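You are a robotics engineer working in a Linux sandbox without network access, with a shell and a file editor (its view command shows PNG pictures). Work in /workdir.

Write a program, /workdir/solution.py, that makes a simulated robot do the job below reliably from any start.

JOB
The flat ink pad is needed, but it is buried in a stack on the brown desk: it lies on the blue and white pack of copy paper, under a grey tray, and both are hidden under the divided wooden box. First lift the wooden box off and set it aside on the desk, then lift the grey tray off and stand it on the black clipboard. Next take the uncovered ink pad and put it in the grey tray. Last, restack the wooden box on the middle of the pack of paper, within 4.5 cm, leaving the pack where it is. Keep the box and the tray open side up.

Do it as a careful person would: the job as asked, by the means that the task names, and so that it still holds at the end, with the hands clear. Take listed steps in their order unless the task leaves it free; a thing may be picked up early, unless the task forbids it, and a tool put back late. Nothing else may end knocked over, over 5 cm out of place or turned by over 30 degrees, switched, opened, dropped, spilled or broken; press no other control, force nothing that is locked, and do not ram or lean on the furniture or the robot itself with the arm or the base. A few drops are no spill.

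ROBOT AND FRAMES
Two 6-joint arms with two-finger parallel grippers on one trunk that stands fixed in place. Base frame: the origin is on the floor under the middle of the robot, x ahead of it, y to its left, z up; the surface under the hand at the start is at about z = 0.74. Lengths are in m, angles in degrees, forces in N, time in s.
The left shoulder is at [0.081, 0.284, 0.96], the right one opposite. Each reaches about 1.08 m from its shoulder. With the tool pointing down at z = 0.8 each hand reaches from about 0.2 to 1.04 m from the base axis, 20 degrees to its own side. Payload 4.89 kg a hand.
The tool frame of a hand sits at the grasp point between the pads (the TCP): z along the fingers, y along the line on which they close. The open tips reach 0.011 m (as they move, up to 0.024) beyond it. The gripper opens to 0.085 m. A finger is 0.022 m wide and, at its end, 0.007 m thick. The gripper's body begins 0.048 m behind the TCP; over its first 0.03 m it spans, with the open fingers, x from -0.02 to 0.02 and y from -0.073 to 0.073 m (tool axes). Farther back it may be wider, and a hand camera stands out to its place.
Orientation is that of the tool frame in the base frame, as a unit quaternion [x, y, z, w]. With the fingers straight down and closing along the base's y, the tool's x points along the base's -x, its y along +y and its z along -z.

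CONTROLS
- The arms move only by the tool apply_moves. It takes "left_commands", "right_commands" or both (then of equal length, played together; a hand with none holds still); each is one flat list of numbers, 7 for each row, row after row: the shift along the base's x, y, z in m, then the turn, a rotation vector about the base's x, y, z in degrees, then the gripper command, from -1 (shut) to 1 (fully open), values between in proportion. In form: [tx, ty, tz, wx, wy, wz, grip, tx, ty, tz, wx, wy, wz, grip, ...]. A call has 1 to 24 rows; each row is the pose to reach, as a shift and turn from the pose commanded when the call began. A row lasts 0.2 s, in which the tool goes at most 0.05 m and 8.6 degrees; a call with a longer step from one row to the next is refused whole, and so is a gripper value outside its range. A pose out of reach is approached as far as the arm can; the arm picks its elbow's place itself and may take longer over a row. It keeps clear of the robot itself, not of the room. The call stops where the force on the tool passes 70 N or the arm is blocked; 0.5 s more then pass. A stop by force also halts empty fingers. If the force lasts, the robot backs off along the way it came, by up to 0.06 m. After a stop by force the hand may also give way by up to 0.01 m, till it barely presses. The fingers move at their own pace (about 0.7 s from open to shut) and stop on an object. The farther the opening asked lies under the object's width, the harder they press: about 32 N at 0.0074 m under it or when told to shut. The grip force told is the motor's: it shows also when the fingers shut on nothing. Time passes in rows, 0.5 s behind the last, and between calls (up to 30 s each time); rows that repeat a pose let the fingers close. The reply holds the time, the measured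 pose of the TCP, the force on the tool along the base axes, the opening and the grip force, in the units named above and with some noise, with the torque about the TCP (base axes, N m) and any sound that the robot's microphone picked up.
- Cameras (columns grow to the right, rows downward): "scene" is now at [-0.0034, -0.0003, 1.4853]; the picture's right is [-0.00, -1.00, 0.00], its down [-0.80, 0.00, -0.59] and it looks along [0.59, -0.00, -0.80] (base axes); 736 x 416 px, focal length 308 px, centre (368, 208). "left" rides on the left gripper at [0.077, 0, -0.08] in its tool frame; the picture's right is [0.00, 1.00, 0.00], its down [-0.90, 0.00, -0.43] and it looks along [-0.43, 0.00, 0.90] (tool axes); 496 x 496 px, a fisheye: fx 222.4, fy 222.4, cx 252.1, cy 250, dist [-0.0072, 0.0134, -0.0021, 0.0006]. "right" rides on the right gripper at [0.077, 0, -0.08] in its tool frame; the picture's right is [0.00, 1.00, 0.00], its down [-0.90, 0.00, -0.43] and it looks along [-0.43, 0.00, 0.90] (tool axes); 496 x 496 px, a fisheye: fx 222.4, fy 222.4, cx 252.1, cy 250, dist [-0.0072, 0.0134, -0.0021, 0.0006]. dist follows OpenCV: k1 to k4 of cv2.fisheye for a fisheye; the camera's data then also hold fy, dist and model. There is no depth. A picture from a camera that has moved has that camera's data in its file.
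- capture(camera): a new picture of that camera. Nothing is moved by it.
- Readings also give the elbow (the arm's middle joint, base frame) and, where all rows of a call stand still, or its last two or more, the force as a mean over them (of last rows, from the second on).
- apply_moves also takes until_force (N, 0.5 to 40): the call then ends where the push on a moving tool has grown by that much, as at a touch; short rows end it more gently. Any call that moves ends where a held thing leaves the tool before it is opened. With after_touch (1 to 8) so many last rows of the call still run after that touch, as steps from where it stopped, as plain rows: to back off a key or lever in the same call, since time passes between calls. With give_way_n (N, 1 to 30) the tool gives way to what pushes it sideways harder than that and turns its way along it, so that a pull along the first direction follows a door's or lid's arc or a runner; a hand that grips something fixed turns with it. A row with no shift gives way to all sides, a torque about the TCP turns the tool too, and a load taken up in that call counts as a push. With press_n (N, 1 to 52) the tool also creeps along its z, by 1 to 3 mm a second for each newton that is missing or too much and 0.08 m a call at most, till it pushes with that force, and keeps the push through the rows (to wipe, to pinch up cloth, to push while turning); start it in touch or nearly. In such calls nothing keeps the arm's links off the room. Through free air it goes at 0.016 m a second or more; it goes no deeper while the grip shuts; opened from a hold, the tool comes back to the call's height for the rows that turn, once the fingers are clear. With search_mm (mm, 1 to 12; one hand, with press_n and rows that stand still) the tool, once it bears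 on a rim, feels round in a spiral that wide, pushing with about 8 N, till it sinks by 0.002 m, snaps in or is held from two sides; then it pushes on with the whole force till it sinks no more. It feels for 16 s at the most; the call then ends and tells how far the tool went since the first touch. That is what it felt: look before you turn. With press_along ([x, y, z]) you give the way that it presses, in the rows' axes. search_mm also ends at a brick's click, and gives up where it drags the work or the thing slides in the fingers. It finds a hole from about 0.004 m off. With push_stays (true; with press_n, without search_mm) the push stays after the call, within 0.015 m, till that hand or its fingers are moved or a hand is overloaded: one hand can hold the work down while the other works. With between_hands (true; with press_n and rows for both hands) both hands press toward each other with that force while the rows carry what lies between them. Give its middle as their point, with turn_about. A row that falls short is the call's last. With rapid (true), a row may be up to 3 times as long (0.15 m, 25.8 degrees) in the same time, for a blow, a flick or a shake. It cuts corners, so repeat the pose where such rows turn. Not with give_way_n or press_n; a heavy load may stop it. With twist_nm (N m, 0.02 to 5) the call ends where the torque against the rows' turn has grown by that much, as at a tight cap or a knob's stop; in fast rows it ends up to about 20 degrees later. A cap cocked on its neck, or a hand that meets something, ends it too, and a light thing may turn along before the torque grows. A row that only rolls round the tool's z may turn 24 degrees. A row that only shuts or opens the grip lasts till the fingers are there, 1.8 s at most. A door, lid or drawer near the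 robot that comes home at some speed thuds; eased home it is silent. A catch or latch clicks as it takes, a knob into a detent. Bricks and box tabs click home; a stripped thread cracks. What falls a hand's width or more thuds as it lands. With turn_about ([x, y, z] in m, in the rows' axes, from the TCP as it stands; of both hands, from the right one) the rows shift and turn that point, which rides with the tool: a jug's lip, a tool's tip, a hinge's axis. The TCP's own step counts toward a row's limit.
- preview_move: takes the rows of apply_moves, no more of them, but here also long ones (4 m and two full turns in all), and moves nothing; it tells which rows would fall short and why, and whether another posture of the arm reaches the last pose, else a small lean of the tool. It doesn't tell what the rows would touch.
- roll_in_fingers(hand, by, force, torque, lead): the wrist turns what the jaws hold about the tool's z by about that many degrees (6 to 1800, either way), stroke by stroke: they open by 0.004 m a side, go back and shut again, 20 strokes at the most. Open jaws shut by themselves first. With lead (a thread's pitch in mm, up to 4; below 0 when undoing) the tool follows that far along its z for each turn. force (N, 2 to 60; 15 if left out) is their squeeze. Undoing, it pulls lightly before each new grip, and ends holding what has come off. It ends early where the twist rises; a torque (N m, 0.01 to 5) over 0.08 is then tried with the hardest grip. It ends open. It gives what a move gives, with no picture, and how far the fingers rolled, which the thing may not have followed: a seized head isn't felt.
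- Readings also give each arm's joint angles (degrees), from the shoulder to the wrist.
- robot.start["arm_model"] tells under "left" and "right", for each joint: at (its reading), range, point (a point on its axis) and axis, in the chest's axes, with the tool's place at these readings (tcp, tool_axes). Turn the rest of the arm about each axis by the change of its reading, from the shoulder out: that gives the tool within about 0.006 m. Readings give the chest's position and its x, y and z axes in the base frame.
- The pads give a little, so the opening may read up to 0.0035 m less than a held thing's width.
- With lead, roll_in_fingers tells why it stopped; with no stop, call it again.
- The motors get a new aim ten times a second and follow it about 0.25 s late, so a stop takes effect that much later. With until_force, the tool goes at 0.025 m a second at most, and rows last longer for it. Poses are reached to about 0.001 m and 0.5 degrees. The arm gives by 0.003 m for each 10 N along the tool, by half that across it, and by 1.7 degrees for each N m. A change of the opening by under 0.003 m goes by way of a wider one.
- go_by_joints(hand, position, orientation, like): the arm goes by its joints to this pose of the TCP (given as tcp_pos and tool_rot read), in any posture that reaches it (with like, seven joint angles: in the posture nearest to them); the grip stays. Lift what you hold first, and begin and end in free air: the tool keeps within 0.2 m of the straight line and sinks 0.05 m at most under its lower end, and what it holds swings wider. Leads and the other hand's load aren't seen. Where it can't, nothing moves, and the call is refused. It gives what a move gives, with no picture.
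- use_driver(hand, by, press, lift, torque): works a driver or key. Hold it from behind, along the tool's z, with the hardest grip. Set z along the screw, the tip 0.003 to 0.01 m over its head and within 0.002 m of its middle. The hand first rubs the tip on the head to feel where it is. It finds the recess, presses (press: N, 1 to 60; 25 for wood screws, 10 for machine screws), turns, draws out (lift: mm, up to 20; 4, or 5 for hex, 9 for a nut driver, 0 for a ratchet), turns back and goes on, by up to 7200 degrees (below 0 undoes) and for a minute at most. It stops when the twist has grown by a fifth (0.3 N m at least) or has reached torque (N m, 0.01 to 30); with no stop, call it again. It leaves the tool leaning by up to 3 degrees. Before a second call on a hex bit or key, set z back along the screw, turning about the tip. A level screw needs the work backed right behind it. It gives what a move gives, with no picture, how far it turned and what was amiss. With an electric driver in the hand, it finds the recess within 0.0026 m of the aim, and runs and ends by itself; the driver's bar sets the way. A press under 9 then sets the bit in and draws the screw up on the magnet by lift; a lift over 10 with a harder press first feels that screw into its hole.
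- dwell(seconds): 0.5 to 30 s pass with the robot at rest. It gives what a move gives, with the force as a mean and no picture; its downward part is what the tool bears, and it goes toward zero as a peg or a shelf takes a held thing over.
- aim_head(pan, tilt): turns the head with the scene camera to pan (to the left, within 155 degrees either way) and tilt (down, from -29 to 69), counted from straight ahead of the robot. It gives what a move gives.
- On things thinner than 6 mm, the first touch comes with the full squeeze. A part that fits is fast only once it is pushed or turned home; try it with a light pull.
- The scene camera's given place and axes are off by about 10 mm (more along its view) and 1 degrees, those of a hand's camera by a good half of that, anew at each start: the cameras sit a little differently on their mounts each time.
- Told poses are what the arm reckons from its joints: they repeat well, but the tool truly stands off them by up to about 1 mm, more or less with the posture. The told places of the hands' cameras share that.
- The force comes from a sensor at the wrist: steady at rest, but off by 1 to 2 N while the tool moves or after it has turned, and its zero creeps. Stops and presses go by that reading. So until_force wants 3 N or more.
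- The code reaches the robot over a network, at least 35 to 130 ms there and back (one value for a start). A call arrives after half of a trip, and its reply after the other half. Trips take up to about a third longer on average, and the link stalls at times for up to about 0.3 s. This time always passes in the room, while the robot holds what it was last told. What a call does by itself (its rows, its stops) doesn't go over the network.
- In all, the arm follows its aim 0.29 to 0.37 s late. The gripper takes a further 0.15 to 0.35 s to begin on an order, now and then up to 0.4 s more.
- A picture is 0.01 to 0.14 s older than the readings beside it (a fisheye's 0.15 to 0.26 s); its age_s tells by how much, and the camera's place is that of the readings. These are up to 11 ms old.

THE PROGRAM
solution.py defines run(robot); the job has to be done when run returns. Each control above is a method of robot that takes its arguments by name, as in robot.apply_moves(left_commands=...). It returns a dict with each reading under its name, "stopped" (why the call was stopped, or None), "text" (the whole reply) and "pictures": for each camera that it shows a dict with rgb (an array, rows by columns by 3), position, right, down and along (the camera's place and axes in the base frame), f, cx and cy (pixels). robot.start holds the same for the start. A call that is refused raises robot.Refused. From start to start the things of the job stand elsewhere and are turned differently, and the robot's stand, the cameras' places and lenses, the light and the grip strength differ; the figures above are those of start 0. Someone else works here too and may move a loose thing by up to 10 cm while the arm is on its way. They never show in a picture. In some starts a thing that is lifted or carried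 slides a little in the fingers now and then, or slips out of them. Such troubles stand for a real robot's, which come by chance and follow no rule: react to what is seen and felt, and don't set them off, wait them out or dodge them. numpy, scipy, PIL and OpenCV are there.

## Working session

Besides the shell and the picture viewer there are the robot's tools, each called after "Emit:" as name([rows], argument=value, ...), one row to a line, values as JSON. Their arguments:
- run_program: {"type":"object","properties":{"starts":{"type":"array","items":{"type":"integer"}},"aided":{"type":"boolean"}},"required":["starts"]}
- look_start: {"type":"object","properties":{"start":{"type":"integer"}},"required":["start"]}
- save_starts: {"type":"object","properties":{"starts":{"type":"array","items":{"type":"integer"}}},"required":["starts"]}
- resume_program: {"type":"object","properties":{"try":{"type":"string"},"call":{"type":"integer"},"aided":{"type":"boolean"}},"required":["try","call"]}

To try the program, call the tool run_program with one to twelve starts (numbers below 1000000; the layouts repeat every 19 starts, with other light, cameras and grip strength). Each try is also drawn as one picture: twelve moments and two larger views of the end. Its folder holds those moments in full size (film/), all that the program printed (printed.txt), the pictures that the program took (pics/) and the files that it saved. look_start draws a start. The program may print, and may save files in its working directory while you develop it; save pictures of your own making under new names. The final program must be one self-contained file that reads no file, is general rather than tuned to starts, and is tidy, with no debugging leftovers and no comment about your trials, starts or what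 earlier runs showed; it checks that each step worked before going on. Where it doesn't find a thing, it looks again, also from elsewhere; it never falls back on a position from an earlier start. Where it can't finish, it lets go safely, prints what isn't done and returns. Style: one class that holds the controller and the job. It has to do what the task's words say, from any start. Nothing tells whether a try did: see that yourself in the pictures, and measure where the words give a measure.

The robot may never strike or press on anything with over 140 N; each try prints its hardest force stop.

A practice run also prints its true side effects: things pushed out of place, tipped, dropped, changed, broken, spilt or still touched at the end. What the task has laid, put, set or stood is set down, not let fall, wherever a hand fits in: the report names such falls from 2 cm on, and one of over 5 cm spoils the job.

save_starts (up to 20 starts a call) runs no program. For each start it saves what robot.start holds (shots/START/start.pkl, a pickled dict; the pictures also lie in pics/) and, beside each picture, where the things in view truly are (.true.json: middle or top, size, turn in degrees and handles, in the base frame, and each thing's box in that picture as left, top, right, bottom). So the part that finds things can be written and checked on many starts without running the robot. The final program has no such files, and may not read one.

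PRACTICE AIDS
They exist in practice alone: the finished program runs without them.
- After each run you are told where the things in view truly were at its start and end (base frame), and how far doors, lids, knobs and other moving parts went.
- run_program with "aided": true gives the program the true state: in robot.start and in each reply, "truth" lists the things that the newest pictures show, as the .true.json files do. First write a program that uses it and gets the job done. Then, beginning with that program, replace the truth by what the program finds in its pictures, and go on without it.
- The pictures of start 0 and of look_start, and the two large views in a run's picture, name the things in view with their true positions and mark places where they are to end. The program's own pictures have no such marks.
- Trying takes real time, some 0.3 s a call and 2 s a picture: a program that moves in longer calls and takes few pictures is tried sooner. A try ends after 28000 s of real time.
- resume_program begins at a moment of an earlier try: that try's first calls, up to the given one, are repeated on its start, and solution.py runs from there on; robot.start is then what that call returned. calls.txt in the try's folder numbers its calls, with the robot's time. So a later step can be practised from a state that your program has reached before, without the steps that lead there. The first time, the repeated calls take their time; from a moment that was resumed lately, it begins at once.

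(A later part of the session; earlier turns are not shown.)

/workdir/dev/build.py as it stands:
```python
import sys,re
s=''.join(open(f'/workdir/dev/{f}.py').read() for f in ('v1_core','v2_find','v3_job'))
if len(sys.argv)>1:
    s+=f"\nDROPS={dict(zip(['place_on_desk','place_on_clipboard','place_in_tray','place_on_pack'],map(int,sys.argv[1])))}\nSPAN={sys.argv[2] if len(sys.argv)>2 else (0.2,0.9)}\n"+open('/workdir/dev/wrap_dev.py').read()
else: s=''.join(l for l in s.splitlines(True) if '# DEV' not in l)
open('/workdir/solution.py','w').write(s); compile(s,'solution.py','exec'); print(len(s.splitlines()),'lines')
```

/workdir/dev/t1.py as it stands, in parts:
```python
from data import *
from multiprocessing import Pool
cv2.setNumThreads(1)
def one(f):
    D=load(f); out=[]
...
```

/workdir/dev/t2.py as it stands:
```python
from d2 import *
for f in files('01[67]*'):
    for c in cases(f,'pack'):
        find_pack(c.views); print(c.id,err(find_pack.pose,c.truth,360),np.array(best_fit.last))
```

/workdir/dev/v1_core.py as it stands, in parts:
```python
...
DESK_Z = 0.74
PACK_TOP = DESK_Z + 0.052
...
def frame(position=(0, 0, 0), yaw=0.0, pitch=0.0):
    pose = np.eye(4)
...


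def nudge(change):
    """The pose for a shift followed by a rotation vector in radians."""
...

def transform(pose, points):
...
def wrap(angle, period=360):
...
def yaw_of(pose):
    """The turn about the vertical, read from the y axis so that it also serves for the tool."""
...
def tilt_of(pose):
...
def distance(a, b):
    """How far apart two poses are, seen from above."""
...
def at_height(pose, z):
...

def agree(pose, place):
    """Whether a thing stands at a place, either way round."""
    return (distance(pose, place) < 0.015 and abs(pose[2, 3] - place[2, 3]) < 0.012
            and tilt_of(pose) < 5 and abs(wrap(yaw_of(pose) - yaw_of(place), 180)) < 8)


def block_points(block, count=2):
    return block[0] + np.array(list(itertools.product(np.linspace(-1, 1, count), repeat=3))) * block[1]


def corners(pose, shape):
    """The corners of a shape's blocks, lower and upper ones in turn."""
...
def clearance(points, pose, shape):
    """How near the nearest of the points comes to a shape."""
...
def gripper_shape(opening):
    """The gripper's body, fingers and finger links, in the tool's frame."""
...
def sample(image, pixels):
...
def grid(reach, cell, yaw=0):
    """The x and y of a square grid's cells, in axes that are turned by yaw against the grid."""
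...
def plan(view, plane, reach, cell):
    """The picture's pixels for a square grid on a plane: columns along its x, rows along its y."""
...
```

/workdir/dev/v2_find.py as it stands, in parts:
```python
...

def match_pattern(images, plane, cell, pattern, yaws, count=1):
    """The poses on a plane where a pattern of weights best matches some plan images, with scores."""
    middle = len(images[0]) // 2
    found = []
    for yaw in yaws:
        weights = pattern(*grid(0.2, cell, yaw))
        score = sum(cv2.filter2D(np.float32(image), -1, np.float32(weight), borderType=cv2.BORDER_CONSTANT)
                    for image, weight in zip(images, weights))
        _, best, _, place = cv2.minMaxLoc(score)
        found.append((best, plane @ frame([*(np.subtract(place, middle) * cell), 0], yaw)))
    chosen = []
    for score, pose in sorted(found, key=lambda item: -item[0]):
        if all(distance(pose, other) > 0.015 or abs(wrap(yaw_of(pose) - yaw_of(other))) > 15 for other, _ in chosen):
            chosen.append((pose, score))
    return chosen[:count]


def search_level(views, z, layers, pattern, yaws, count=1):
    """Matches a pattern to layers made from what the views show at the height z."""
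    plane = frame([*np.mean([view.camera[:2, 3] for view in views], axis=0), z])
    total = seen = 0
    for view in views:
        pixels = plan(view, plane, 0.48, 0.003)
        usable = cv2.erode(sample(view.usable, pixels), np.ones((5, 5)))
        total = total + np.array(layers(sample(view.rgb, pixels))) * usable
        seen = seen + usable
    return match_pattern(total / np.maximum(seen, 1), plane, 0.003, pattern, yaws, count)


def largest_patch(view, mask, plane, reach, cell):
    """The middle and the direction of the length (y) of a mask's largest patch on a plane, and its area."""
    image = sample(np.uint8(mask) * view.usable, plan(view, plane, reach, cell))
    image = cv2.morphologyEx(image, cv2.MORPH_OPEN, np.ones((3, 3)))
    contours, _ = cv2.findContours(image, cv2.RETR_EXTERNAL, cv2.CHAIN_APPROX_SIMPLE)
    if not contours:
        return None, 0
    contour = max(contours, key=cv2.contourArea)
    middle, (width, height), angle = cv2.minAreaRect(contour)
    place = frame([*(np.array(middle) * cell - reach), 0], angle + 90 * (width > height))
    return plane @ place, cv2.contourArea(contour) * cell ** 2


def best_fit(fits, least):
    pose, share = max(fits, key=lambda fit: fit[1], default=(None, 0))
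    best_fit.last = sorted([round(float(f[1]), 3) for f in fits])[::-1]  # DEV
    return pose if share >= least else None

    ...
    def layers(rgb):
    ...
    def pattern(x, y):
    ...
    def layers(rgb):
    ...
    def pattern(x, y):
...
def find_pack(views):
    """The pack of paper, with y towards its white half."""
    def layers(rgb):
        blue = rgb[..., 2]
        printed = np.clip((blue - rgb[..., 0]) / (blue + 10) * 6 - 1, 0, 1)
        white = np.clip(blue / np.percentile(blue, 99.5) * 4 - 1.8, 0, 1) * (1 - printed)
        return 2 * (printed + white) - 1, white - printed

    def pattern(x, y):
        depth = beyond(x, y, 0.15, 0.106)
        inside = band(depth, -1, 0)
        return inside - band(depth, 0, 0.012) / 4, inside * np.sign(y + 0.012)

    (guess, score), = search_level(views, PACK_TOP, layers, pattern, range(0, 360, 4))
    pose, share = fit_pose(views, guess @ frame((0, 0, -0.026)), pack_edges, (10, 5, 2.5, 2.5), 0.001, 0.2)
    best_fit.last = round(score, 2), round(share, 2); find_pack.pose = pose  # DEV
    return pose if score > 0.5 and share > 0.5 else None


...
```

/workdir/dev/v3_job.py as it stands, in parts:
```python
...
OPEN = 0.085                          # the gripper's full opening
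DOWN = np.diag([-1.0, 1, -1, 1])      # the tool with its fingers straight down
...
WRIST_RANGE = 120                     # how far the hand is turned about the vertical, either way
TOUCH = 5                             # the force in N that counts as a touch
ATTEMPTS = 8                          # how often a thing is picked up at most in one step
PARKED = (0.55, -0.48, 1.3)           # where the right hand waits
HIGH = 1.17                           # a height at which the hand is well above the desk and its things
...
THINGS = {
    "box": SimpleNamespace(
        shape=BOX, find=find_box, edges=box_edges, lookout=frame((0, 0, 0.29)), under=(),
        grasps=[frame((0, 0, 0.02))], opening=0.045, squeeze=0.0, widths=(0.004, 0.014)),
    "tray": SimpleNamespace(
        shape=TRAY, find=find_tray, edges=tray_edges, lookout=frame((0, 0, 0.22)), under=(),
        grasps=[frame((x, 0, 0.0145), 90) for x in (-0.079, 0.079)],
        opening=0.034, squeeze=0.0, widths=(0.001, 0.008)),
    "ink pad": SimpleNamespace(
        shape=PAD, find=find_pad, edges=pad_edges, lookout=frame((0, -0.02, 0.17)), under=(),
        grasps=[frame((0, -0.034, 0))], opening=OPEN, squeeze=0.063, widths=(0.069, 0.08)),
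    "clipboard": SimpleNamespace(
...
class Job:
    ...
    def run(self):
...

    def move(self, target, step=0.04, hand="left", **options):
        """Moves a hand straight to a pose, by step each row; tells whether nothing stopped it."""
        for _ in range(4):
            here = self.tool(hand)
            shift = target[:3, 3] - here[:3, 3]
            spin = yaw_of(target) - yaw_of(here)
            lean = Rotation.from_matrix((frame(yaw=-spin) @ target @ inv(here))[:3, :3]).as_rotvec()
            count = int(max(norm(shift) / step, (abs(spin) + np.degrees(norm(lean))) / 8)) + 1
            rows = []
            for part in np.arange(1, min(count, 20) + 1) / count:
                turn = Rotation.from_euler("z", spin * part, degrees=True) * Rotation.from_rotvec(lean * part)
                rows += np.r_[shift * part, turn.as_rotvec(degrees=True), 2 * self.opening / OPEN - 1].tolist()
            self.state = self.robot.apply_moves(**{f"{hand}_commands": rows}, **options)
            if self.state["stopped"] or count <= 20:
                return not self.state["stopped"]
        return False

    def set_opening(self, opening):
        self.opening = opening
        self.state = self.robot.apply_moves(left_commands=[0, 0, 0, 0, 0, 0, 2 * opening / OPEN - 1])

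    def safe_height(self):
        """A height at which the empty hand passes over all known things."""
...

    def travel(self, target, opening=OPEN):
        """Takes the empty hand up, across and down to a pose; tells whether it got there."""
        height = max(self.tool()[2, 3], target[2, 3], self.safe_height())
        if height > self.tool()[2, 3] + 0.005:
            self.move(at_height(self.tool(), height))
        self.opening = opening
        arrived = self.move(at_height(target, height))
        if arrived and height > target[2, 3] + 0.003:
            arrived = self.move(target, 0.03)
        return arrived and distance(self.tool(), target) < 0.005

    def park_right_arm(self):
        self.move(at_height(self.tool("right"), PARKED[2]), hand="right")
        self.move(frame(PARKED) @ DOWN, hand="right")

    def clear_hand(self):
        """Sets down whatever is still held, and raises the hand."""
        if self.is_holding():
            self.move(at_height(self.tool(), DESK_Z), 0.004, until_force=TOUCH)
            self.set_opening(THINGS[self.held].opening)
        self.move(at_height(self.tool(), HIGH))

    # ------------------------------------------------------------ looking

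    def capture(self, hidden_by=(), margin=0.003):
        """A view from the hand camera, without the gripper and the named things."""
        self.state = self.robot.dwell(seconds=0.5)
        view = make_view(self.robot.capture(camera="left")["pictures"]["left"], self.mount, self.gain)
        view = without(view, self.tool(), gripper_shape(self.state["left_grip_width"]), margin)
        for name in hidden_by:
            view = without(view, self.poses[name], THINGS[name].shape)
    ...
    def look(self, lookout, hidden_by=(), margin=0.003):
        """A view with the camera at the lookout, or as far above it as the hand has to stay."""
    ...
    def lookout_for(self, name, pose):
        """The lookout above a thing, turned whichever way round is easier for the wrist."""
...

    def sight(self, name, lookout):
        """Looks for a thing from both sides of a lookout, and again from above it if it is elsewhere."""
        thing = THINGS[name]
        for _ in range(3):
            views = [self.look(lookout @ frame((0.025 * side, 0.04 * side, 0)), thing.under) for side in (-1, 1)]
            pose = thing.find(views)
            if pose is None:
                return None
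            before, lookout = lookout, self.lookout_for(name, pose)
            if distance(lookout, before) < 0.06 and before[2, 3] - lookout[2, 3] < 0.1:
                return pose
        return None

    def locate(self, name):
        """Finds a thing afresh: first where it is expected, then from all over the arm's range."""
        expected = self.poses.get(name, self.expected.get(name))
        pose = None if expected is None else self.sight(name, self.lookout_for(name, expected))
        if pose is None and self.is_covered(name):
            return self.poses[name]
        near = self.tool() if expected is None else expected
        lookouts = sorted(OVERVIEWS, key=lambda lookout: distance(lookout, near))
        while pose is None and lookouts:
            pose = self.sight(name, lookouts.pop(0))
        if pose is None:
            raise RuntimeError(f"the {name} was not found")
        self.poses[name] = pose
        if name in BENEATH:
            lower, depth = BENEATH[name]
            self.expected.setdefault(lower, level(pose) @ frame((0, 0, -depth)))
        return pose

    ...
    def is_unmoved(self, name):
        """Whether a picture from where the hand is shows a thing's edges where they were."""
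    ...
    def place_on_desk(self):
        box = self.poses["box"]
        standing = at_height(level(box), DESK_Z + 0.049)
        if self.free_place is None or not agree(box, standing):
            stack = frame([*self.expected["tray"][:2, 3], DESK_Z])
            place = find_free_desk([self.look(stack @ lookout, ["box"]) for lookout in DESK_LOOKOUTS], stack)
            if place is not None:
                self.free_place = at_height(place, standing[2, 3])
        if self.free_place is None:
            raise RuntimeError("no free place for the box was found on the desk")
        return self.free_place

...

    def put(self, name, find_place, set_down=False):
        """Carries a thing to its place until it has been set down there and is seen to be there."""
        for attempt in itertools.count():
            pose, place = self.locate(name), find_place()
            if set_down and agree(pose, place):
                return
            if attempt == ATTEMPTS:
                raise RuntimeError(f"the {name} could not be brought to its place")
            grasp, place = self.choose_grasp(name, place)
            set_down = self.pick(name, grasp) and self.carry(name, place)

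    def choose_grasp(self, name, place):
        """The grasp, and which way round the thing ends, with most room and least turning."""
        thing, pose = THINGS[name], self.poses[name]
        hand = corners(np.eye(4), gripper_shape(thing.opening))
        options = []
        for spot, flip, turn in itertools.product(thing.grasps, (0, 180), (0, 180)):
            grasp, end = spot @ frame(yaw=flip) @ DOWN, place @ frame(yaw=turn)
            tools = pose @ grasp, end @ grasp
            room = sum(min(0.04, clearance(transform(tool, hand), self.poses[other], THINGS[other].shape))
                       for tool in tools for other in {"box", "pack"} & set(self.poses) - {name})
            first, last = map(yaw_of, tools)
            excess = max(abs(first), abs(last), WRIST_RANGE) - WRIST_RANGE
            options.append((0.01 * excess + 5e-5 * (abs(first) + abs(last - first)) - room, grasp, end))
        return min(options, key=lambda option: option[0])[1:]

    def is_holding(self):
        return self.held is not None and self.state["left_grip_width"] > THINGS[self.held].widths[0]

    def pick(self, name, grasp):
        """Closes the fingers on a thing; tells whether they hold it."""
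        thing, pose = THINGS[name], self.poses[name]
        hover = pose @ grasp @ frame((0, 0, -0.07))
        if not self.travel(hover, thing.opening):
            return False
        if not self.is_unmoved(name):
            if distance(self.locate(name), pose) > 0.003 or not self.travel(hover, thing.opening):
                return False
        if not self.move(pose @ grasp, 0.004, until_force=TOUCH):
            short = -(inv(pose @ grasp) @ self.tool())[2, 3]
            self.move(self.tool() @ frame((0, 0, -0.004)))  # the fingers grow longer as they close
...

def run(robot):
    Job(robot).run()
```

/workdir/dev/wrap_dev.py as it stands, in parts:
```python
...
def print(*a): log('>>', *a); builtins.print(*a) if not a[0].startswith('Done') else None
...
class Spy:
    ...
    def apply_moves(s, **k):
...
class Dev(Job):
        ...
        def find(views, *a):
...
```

View /workdir/start0/pics/000_scene.png

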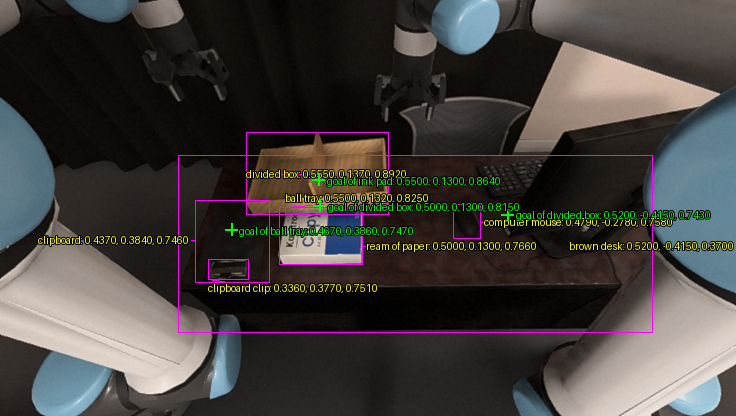

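```bash
cd /workdir/dev; cp v1_core.py v1.bak; cp v2_find.py v2.bak; cp v3_job.py v3.bak
python3 - <<'EOF'
import re
def sub(f,a,b):
    s=open(f).read(); assert s.count(a)==1,(f,a,s.count(a)); open(f,'w').write(s.replace(a,b))
def between(f,a,b,new):
    s=open(f).read(); i=s.index(a); j=s.index(b,i); open(f,'w').write(s[:i]+new+s[j:])

between('v1_core.py','def agree(','def block_points','''def stands_at(pose, place, within=0.015):
    """Whether a thing stands level at a place, however it is turned."""
    return distance(pose, place) < within and abs(pose[2, 3] - place[2, 3]) < 0.012 and tilt_of(pose) < 7


def turn_between(start, end):
    return Rotation.from_matrix(end[:3, :3] @ start[:3, :3].T)


def line(start, end, step):
    """Tool poses from start to end, at most step and 8 degrees apart, that never wind up the wrist."""
    shift = end[:3, 3] - start[:3, 3]
    spin = yaw_of(end) - yaw_of(start)
    lean = turn_between(start, frame(yaw=-spin) @ end).as_rotvec()
    count = int(max(norm(shift) / step, (abs(spin) + np.degrees(norm(lean))) / 8)) + 1
    return [frame(start[:3, 3] + shift * part, spin * part) @ nudge([0, 0, 0, *lean * part])
            @ frame(-start[:3, 3]) @ start for part in np.arange(1, count + 1) / count]


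''')

between('v2_find.py','def match_pattern(','def largest_patch','''def search_level(views, z, layers, pattern, yaws, count=1):
    """The poses under the camera, at the height z, where a pattern matches best, with their scores.

    layers makes some images from a plan view, and pattern gives the weights for each of them.
    """
    reach, cell = 0.48, 0.003
    plane = frame([*np.mean([view.camera[:2, 3] for view in views], axis=0), z])
    total = seen = 0
    for view in views:
        pixels = plan(view, plane, reach, cell)
        usable = cv2.erode(sample(view.usable, pixels), np.ones((5, 5)))
        total = total + np.array(layers(sample(view.rgb, pixels))) * usable
        seen = seen + usable
    images = np.float32(total / np.maximum(seen, 1))
    near = np.uint8(np.hypot(*grid(reach, cell)) < 0.33)
    found = []
    for yaw in yaws:
        score = sum(cv2.filter2D(image, -1, np.float32(weights), borderType=cv2.BORDER_CONSTANT)
                    for image, weights in zip(images, pattern(*grid(0.2, cell, yaw))))
        _, best, _, spot = cv2.minMaxLoc(score, near)
        found.append((plane @ frame([*(np.array(spot) * cell - reach), 0], yaw), best))
    chosen = []
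    for pose, score in sorted(found, key=lambda item: -item[1]):
        if all(distance(pose, other) > 0.015 or abs(wrap(yaw_of(pose) - yaw_of(other))) > 15 for other, _ in chosen):
            chosen.append((pose, score))
    return chosen[:count]


''')
sub('v2_find.py','score > 0.5 and share > 0.5','score > 0.7 and share > 0.75')

between('v3_job.py','    def move(self','    def set_opening','''    def move(self, *targets, step=0.04, hand="left", **options):
        """Moves a hand straight from pose to pose, by step each row; tells whether nothing stopped it."""
        path = [self.tool(hand)]
        for target in targets:
            path += line(path[-1], target, step)
        for first in range(0, len(path) - 1, ROWS):
            start, *poses = path[first:first + ROWS + 1]
            rows = [[*(pose - start)[:3, 3], *turn_between(start, pose).as_rotvec(degrees=True),
                     2 * self.opening / OPEN - 1] for pose in poses]
            self.state = self.robot.apply_moves(**{f"{hand}_commands": np.ravel(rows).tolist()}, **options)
            if self.state["stopped"]:
                return False
        return True

    def feel(self, target):
        """Moves the hand slowly towards a pose; tells whether it touched something on the way."""
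        return not self.move(target, step=0.004, until_force=TOUCH)

''')
between('v3_job.py','    def travel(self','    # ------------------------------------------------------------ looking','''    def travel(self, target, opening=OPEN):
        """Takes the empty hand up, across and down to a pose; tells whether it got there."""
        if self.tool()[2, 3] < self.safe_height() - 0.005:
            self.move(at_height(self.tool(), self.safe_height()))
        self.opening = opening
        height = max(self.tool()[2, 3], target[2, 3])
        arrived = self.move(at_height(self.tool(), height), at_height(target, height), target)
        return arrived and distance(self.tool(), target) < 0.005

    def park_right_arm(self):
        self.move(at_height(self.tool("right"), PARKED[2]), frame(PARKED) @ DOWN, hand="right")

    def clear_hand(self):
        """Sets down whatever is still held, and raises the hand."""
        if self.is_holding():
            self.feel(at_height(self.tool(), DESK_Z))
            self.set_opening(THINGS[self.held].opening)
        self.move(at_height(self.tool(), HIGH))

''')
between('v3_job.py','    def sight(self','    def locate(','''    def sight(self, name, lookout):
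        """Looks for a thing from both sides of a lookout, then from above it, then from close by."""
        thing = THINGS[name]
        for _ in range(4):
            views = [self.look(lookout @ frame((0.025 * side, 0.04 * side, 0)), thing.under) for side in (-1, 1)]
            pose = thing.find(views)
            if pose is None:
                return None
            before, lookout = lookout, self.lookout_for(name, pose)
            if distance(lookout, before) > 0.15:
                lookout = at_height(lookout, max(lookout[2, 3], before[2, 3]))
            elif distance(lookout, before) < 0.06 and before[2, 3] - lookout[2, 3] < 0.1:
                return pose
        return None

''')
sub('v3_job.py','not agree(box, standing)','not stands_at(box, standing)')
sub('v3_job.py','ATTEMPTS = 8 ','ROWS = 22                             # rows in one call, few enough to stay under half a turn\nATTEMPTS = 8 ')
sub('v3_job.py','''        grasps=[frame((x, 0, 0.0145), 90) for x in (-0.079, 0.079)],
''','''        grasps=[frame((x, 0, 0.0145), 90) for x in (-0.079, 0.079)],
        spare_grasps=[frame((0, y, 0.0145)) for y in (-0.109, 0.109)],
''')
sub('v3_job.py','''grasps=[frame((0, 0, 0.02))], opening=0.045''','''grasps=[frame((0, 0, 0.02))], spare_grasps=[],
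        opening=0.045''')
sub('v3_job.py','''grasps=[frame((0, -0.034, 0))], opening=OPEN''','''grasps=[frame((0, -0.034, 0))], spare_grasps=[frame((-0.015, -0.032, 0)), frame((0.015, -0.036, 0))],
        opening=OPEN''')
between('v3_job.py','    def put(self','def run(robot)','''    def put(self, name, find_place, set_down=False):
        """Carries a thing to its place until it has been set down there and is seen to be there."""
        tried = []
        while True:
            pose, place = self.locate(name), find_place()
            if set_down and stands_at(pose, place) or len(tried) > 3 and stands_at(pose, place, 0.04):
                return
            if len(tried) == ATTEMPTS:
                raise RuntimeError(f"the {name} could not be brought to its place")
            grasp, place = self.choose_grasp(name, place, tried)
            tried.append(pose @ grasp)
            set_down = self.pick(name, grasp) and self.carry(name, place)

    def choose_grasp(self, name, place, tried):
        """The grasp, and which way round the thing ends: with room, little turning and not tried yet."""
        thing, pose = THINGS[name], self.poses[name]
        hand = corners(np.eye(4), gripper_shape(thing.opening))
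        spots = [(spot, 0) for spot in thing.grasps] + [(spot, 0.03) for spot in thing.spare_grasps]
        options = []
        for (spot, cost), flip, turn in itertools.product(spots, (0, 180), (0, 180)):
            grasp, end = spot @ frame(yaw=flip) @ DOWN, place @ frame(yaw=turn)
            tools = pose @ grasp, end @ grasp
            first, last = map(yaw_of, tools)
            cost += 0.01 * max(abs(first), abs(last), WRIST_RANGE) + 5e-5 * abs(first) + 1e-4 * abs(last - first)
            cost += 0.04 * sum(distance(tools[0], tool) < 0.006 for tool in tried)
            cost -= sum(min(0.025, clearance(transform(tool, hand), self.poses[other], THINGS[other].shape))
                        for tool in tools for other in {"box", "pack"} & set(self.poses) - {name})
            options.append((cost, grasp, end))
        return min(options, key=lambda option: option[0])[1:]

    def is_holding(self):
        return self.held is not None and self.state["left_grip_width"] > THINGS[self.held].widths[0]

    def pick(self, name, grasp):
        """Closes the fingers on a thing; tells whether they hold it."""
        thing, pose = THINGS[name], self.poses[name]
        hover = pose @ grasp @ frame((0, 0, -0.07))
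        if not self.travel(hover, thing.opening):
            return False
        if not self.is_unmoved(name):
            if distance(self.locate(name), pose) > 0.003 or not self.travel(hover, thing.opening):
                return False
        if self.feel(pose @ grasp):
            short = -(inv(pose @ grasp) @ self.tool())[2, 3]
            self.move(self.tool() @ frame((0, 0, -0.004)))  # the fingers grow longer as they close
            if short > 0.02:
                self.withdraw()
                return False
        self.held = name
        self.set_opening(thing.squeeze)
        if not self.is_holding() or self.state["left_grip_width"] > thing.widths[1]:
            self.set_opening(thing.opening)
            self.withdraw()
        return self.held is not None

    def carry(self, name, place):
        """Takes the held thing to a place, or back if that is blocked; tells whether it stands there."""
        origin = self.tool()
        hold = inv(self.poses[name]) @ origin
        shape = THINGS[name].shape
        underside = corners(self.poses[name], shape[:1])[::2, 2].max()
        half_height = -corners(np.eye(4), shape)[:, 2].min()
        height = max(underside, PACK_TOP) + 0.025 + half_height + hold[2, 3]
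        set_down = self.bring(place @ hold, height)
        if self.is_holding() and not set_down:
            print(f"The place for the {name} is blocked; taking it back.")
            self.bring(origin, height)
        self.poses[name] = self.tool() @ inv(hold)
        if self.is_holding():
            self.set_opening(THINGS[name].opening)
        else:
            print(f"The {name} slipped out of the fingers.")
        self.withdraw()
        return set_down

    def bring(self, target, height):
        """Lifts the held thing, takes it across and lowers it; tells whether it met the ground there."""
        route = at_height(self.tool(), height), at_height(target, height), frame((0, 0, 0.022)) @ target
        if not self.move(*route, step=0.024) or not self.is_holding():
            return False
        touched = self.feel(frame((0, 0, -0.02)) @ target)
        return touched and self.is_holding() and abs(self.tool()[2, 3] - target[2, 3]) < 0.016

    def withdraw(self):
        """Draws the hand back along its fingers, going on if a late stop ends the move."""
        self.held = None
        target = self.tool() @ frame((0, 0, -0.07))
        if not self.move(target, step=0.02):
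            self.move(target, step=0.02)


''')
EOF
export OMP_NUM_THREADS=1; python3 t1.py; python3 t2.py
```

```text
11 18.4 [0.29 0.3 ] | 2.6 [0.67 0.67] | 1.4 [1.14 1.  ] | 1.7 [1.82 1.  ] | 313.4 [0.16 0.  ]
12 18.2 [0.29 0.32] | 3.4 [0.67 0.67] | 3.7 [1.1 1. ] | 4.2 [1.79 1.  ] | 315.6 [0.23 0.  ]
17 20.0 [0.25 0.3 ] | 2.0 [0.62 0.65] | 0.5 [1.   0.98] | 2.3 [1.68 1.  ] | 309.3 [0.24 0.13]
2 19.1 [0.27 0.33] | 1.1 [0.66 0.67] | 1.5 [1.11 1.  ] | 1.5 [1.77 1.  ] | 322.4 [0.17 0.02]
5 326.9 [0.24 0.34] | 2.2 [0.64 0.67] | 2.9 [1.11 1.  ] | 2.9 [1.81 1.  ] | 74.7 [0.12 0.01]
7 2.7 [0.39 0.3 ] | 1.5 [0.62 0.65] | 1.5 [1.13 1.  ] | 1.5 [1.82 1.  ] | 311.1 [0.29 0.02]
19 19.2 [0.26 0.31] | 1.0 [0.65 0.66] | 2.3 [1.11 1.  ] | 3.1 [1.83 1.  ] | 301.1 [0.22 0.06]
22 19.3 [0.25 0.29] | 1.1 [0.65 0.67] | 0.8 [1.12 1.  ] | 1.2 [1.82 1.  ] | 298.9 [0.25 0.06]
23 19.9 [0.25 0.3 ] | 1.0 [0.63 0.67] | 0.5 [1.11 1.  ] | 1.3 [1.8 1. ] | 320.8 [0.19 0.02]
24 317.0 [0.37 0.3 ] | 1.6 [0.62 0.66] | 1.1 [1.13 1.  ] | 1.5 [1.83 1.  ] | 327.0 [0.2 0. ]
26 313.3 [0.25 0.26] | 1.6 [0.64 0.67] | 1.0 [1.16 1.  ] | 1.1 [1.86 1.  ] | 305.3 [0.15 0.08]
27 1.1 [0.25 0.46] | 0.4 [0.62 0.67] | 0.5 [1.09 1.  ] | 0.7 [1.84 1.  ] | 323.5 [0.2 0. ]
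28 18.9 [0.23 0.29] | 0.7 [0.59 0.65] | 0.9 [1.16 1.  ] | 0.8 [1.83 1.  ] | 310.5 [0.18 0.07]
29 25.3 [0.27 0.5 ] | 1.2 [0.64 0.67] | 0.9 [1.13 1.  ] | 1.2 [1.79 1.  ] | 321.9 [0.19 0.  ]
32 1.6 [0.27 0.47] | 1.2 [0.64 0.67] | 1.0 [1.08 1.  ] | 1.1 [1.75 1.  ] | 322.9 [0.18 0.  ]
34 0.3 [0.24 0.46] | 1.2 [0.63 0.65] | 1.2 [1.14 1.  ] | 1.1 [1.79 1.  ] | 319.2 [0.17 0.02]
37 1.2 [0.27 0.48] | 0.3 [0.63 0.67] | 0.4 [1.16 1.  ] | 0.7 [1.82 1.  ] | 320.4 [0.18 0.  ]
63 309.3 [0.4  0.18] | 1.6 [0.64 0.66] | 2.4 [1.15 1.  ] | 2.7 [1.83 1.  ] | 315.8 [0.2 0. ]
016/12:39 [-0.1  0.4  2.2 -0.1  0.1] [1.88 1.  ]
016/12:44 [-169.6 -228.3    0.    23.7    0. ] [0.2  0.02]
016/27:39 [-0.8 -0.3  1.3 -0.1  0.1] [1.85 1.  ]
016/27:44 [-163.  -270.3   -0.    50.8    0. ] [0.21 0.07]
016/5:39 [0.6 1.7 1.5 0.  0.1] [1.88 1.  ]
016/5:44 [ 87.6 337.8   0.  -40.1   0. ] [0.31 0.03]
017/16:60 [-0.9  0.4  0.9 -0.   0. ] [1.87 1.  ]
017/16:65 [-1.1  0.6  0.4  0.   0. ] [0.24 0.56]
017/16:70 [-330.9   14.3    0.   116.     0. ] [0.16 0.  ]
017/3:58 [ 0.4 -0.   1.4 -0.1  0.1] [1.88 1.  ]
017/3:63 [0.6 0.3 0.6 0.1 0. ] [0.52 0.67]
017/3:68 [  76.5   26.3    0.  -180.     0. ] [0.12 0.  ]
017/9:58 [ 0.6 -0.2  1.1 -0.1  0.1] [1.84 1.  ]
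017/9:63 [0.7 0.  0.7 0.  0. ] [0.53 0.67]
017/9:68 [ 79.8  82.5  -0.1 162.4   0. ] [0.12 0.33]
```

```bash
cd /workdir/dev; python3 build.py 0110 "(0.25,0.85)"
```

```text
949 lines
```

Emit:
run_program(starts=[4,7,10,14,15,18], aided=true)

```text
start 4: the program ran to its end; ended at 411 s after 252 calls; force stops 0; side effects: none; picture: runs/018_start4/film.png
truly, at the start (base frame, m): divided box middle [0.555, 0.137, 0.892], turned 0.0 degrees; brown desk middle [0.52, -0.415, 0.37], turned -90.0 degrees; ball tray middle [0.55, 0.132, 0.825], turned 0.0 degrees; clipboard middle [0.551, 0.391, 0.746], turned 159.0 degrees; ream of paper middle [0.5, 0.13, 0.766], turned 0.0 degrees; clipboard clip middle [0.456, 0.427, 0.751], turned to -0.0 degrees (shut 0.0, open 30.0); computer mouse middle [0.479, -0.278, 0.758], turned -78.0 degrees; computer power button middle [0.427, -0.385, 0.817], slid to -0.0 (shut 0.0, open 0.003); computer screen middle [0.442, -0.57, 0.964], turned to -0.2 degrees (shut 0.0, open 12.0); mouse cord middle [0.358, -0.41, 0.751]
truly, at the end (base frame, m): divided box middle [0.5, 0.13, 0.841], turned 90.0 degrees; brown desk middle [0.52, -0.415, 0.37], turned -90.0 degrees; ball tray middle [0.585, 0.377, 0.761], turned 69.0 degrees; clipboard middle [0.551, 0.391, 0.746], turned 159.0 degrees; ink pad middle [0.584, 0.377, 0.757], turned 69.0 degrees; ream of paper middle [0.5, 0.13, 0.766], turned 0.0 degrees; computer screen middle [0.442, -0.57, 0.964], turned to -0.2 degrees (shut 0.0, open 12.0); clipboard clip middle [0.456, 0.427, 0.751], turned to -0.0 degrees (shut 0.0, open 30.0)
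truly, parts that move: clipboard clip turns from 0 (shut) to 30 (open) degrees: -0 at the start, -0 to -0 on the way, -0 at the end; computer power button slides from 0 (shut) to 3 (open) mm: -0 at the start, -0 to -0 on the way, -0 at the end; computer screen turns from 0 (shut) to 12 (open) degrees: -0.2 at the start, -0.2 to -0.2 on the way, -0.2 at the end
The tray slipped out of the fingers.
The ink pad slipped out of the fingers.
The job is done.

start 7: the program ran to its end; ended at 415 s after 239 calls; force stops 0; side effects: ink pad was let fall 4 cm into its place; picture: runs/018_start7/film.png
truly, at the start (base frame, m): divided box middle [0.595, 0.313, 0.892], turned -180.0 degrees; brown desk middle [0.63, 0.865, 0.37], turned 90.0 degrees; clipboard middle [0.692, 0.042, 0.746], turned 174.0 degrees; ream of paper middle [0.65, 0.32, 0.766], turned 180.0 degrees; clipboard clip middle [0.592, 0.054, 0.751], turned to -0.0 degrees (shut 0.0, open 30.0)
truly, at the end (base frame, m): divided box middle [0.626, 0.572, 0.789], turned -93.0 degrees; brown desk middle [0.63, 0.865, 0.37], turned 90.0 degrees; ball tray middle [0.731, 0.041, 0.761], turned -95.0 degrees; clipboard middle [0.692, 0.042, 0.746], turned 174.0 degrees; ink pad middle [0.71, 0.095, 0.787], turned -114.0 degrees; ream of paper middle [0.65, 0.32, 0.766], turned 180.0 degrees; computer screen middle [0.708, 1.02, 0.964], turned to -0.2 degrees (shut 0.0, open 12.0); computer mouse middle [0.671, 0.728, 0.758], turned 102.0 degrees
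truly, parts that move: clipboard clip turns from 0 (shut) to 30 (open) degrees: -0 at the start, -0 to -0 on the way, -0 at the end; computer power button slides from 0 (shut) to 3 (open) mm: -0 at the start, -0 to -0 on the way, -0 at the end; computer screen turns from 0 (shut) to 12 (open) degrees: -0.2 at the start, -0.2 to -0.2 on the way, -0.2 at the end
The tray slipped out of the fingers.
The ink pad slipped out of the fingers.
Stopped: the tray was not found. Not done: put the ink pad in the tray; restack the box on the pack of paper.

start 10: the program ran to its end; ended at 395 s after 252 calls; force stops 0; side effects: ball tray was dropped, not set down; ball tray was let fall 7 cm into its place; picture: runs/018_start10/film.png
truly, at the start (base frame, m): divided box middle [0.605, 0.087, 0.892], turned 0.0 degrees; brown desk middle [0.57, -0.465, 0.37], turned -90.0 degrees; ball tray middle [0.6, 0.082, 0.825], turned 0.0 degrees; clipboard middle [0.585, 0.306, 0.746], turned 180.0 degrees; ream of paper middle [0.55, 0.08, 0.766], turned 0.0 degrees; computer mouse middle [0.529, -0.328, 0.758], turned -78.0 degrees; computer power button middle [0.477, -0.435, 0.817], slid to -0.0 (shut 0.0, open 0.003); clipboard clip middle [0.484, 0.307, 0.751], turned to -0.0 degrees (shut 0.0, open 30.0); computer screen middle [0.492, -0.62, 0.964], turned to -0.2 degrees (shut 0.0, open 12.0); mouse cord middle [0.408, -0.46, 0.751]
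truly, at the end (base frame, m): divided box middle [0.55, 0.08, 0.841], turned -90.0 degrees; brown desk middle [0.57, -0.465, 0.37], turned -90.0 degrees; ball tray middle [0.621, 0.306, 0.761], turned 89.0 degrees; clipboard middle [0.585, 0.306, 0.746], turned 180.0 degrees; ink pad middle [0.621, 0.308, 0.757], turned 89.0 degrees; ream of paper middle [0.55, 0.08, 0.766], turned 0.0 degrees; computer screen middle [0.492, -0.62, 0.964], turned to -0.2 degrees (shut 0.0, open 12.0); clipboard clip middle [0.484, 0.306, 0.751], turned to -0.0 degrees (shut 0.0, open 30.0)
truly, parts that move: computer power button slides from 0 (shut) to 3 (open) mm: -0 at the start, -0 to -0 on the way, -0 at the end; clipboard clip turns from 0 (shut) to 30 (open) degrees: -0 at the start, -0 to -0 on the way, -0 at the end; computer screen turns from 0 (shut) to 12 (open) degrees: -0.2 at the start, -0.2 to -0.2 on the way, -0.2 at the end
The tray slipped out of the fingers.
The ink pad slipped out of the fingers.
The job is done.

start 14: the program ran to its end; ended at 390 s after 247 calls; force stops 0; side effects: none; picture: runs/018_start14/film.png
truly, at the start (base frame, m): divided box middle [0.555, 0.137, 0.892], turned 0.0 degrees; brown desk middle [0.52, -0.415, 0.37], turned -90.0 degrees; ball tray middle [0.55, 0.132, 0.825], turned 0.0 degrees; clipboard middle [0.571, 0.389, 0.746], turned 176.0 degrees; ream of paper middle [0.5, 0.13, 0.766], turned 0.0 degrees; clipboard clip middle [0.47, 0.396, 0.751], turned to -0.0 degrees (shut 0.0, open 30.0); computer mouse middle [0.479, -0.278, 0.758], turned -78.0 degrees; computer power button middle [0.427, -0.385, 0.817], slid to -0.0 (shut 0.0, open 0.003); computer screen middle [0.442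, -0.57, 0.964], turned to -0.2 degrees (shut 0.0, open 12.0)
truly, at the end (base frame, m): divided box middle [0.499, 0.129, 0.841], turned 90.0 degrees; brown desk middle [0.52, -0.415, 0.37], turned -90.0 degrees; ball tray middle [0.607, 0.385, 0.761], turned 86.0 degrees; clipboard middle [0.571, 0.389, 0.746], turned 176.0 degrees; ink pad middle [0.604, 0.386, 0.757], turned 86.0 degrees; ream of paper middle [0.5, 0.13, 0.766], turned 0.0 degrees; computer screen middle [0.442, -0.57, 0.964], turned to -0.2 degrees (shut 0.0, open 12.0); clipboard clip middle [0.47, 0.396, 0.751], turned to -0.0 degrees (shut 0.0, open 30.0)
truly, parts that move: clipboard clip turns from 0 (shut) to 30 (open) degrees: -0 at the start, -0 to -0 on the way, -0 at the end; computer power button slides from 0 (shut) to 3 (open) mm: -0 at the start, -0 to -0 on the way, -0 at the end; computer screen turns from 0 (shut) to 12 (open) degrees: -0.2 at the start, -0.2 to -0.2 on the way, -0.2 at the end
The tray slipped out of the fingers.
The ink pad slipped out of the fingers.
The job is done.

start 15: the program ran to its end; ended at 511 s after 312 calls; force stops 0; side effects: none; picture: runs/018_start15/film.png
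truly, at the start (base frame, m): divided box middle [0.555, 0.137, 0.892], turned 0.0 degrees; brown desk middle [0.52, -0.415, 0.37], turned -90.0 degrees; ball tray middle [0.55, 0.132, 0.825], turned 0.0 degrees; clipboard middle [0.62, 0.401, 0.746], turned -161.0 degrees; ream of paper middle [0.5, 0.13, 0.766], turned 0.0 degrees; clipboard clip middle [0.524, 0.369, 0.751], turned to -0.0 degrees (shut 0.0, open 30.0); computer mouse middle [0.479, -0.278, 0.758], turned -78.0 degrees; computer power button middle [0.427, -0.385, 0.817], slid to -0.0 (shut 0.0, open 0.003); computer screen middle [0.442, -0.57, 0.964], turned to -0.2 degrees (shut 0.0, open 12.0); mouse cord middle [0.358, -0.41, 0.751]
truly, at the end (base frame, m): divided box middle [0.5, 0.131, 0.841], turned 90.0 degrees; brown desk middle [0.52, -0.415, 0.37], turned -90.0 degrees; ball tray middle [0.654, 0.414, 0.761], turned -71.0 degrees; clipboard middle [0.619, 0.402, 0.746], turned -161.0 degrees; ink pad middle [0.654, 0.414, 0.757], turned -71.0 degrees; ream of paper middle [0.5, 0.13, 0.766], turned 0.0 degrees; computer screen middle [0.442, -0.57, 0.964], turned to -0.2 degrees (shut 0.0, open 12.0); clipboard clip middle [0.524, 0.369, 0.751], turned to -0.0 degrees (shut 0.0, open 30.0)
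truly, parts that move: clipboard clip turns from 0 (shut) to 30 (open) degrees: -0 at the start, -0 to -0 on the way, -0 at the end; computer power button slides from 0 (shut) to 3 (open) mm: -0 at the start, -0 to -0 on the way, -0 at the end; computer screen turns from 0 (shut) to 12 (open) degrees: -0.2 at the start, -0.2 to -0.2 on the way, -0.2 at the end
The tray slipped out of the fingers.
The tray slipped out of the fingers.
The tray slipped out of the fingers.
The ink pad slipped out of the fingers.
The job is done.

start 18: the program ran to its end; ended at 391 s after 245 calls; force stops 0; side effects: none; picture: runs/018_start18/film.png
truly, at the start (base frame, m): divided box middle [0.605, 0.087, 0.892], turned 0.0 degrees; brown desk middle [0.57, -0.465, 0.37], turned -90.0 degrees; ball tray middle [0.6, 0.082, 0.825], turned 0.0 degrees; clipboard middle [0.485, 0.34, 0.746], turned -30.0 degrees; ream of paper middle [0.55, 0.08, 0.766], turned 0.0 degrees; clipboard clip middle [0.573, 0.29, 0.751], turned to -0.0 degrees (shut 0.0, open 30.0); computer mouse middle [0.529, -0.328, 0.758], turned -78.0 degrees; computer power button middle [0.477, -0.435, 0.817], slid to -0.0 (shut 0.0, open 0.003); mouse cord middle [0.408, -0.46, 0.751]; computer screen middle [0.492, -0.62, 0.964], turned to -0.2 degrees (shut 0.0, open 12.0)
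truly, at the end (base frame, m): divided box middle [0.55, 0.08, 0.841], turned 90.0 degrees; brown desk middle [0.57, -0.465, 0.37], turned -90.0 degrees; ball tray middle [0.453, 0.358, 0.761], turned 60.0 degrees; clipboard middle [0.485, 0.34, 0.746], turned -30.0 degrees; ink pad middle [0.452, 0.359, 0.757], turned 60.0 degrees; ream of paper middle [0.55, 0.08, 0.766], turned 0.0 degrees; computer screen middle [0.492, -0.62, 0.964], turned to -0.2 degrees (shut 0.0, open 12.0)
truly, parts that move: clipboard clip turns from 0 (shut) to 30 (open) degrees: -0 at the start, -0 to -0 on the way, -0 at the end; computer power button slides from 0 (shut) to 3 (open) mm: -0 at the start, -0 to -0 on the way, -0 at the end; computer screen turns from 0 (shut) to 12 (open) degrees: -0.2 at the start, -0.2 to -0.2 on the way, -0.2 at the end
The tray slipped out of the fingers.
The ink pad slipped out of the fingers.
The job is done.
```

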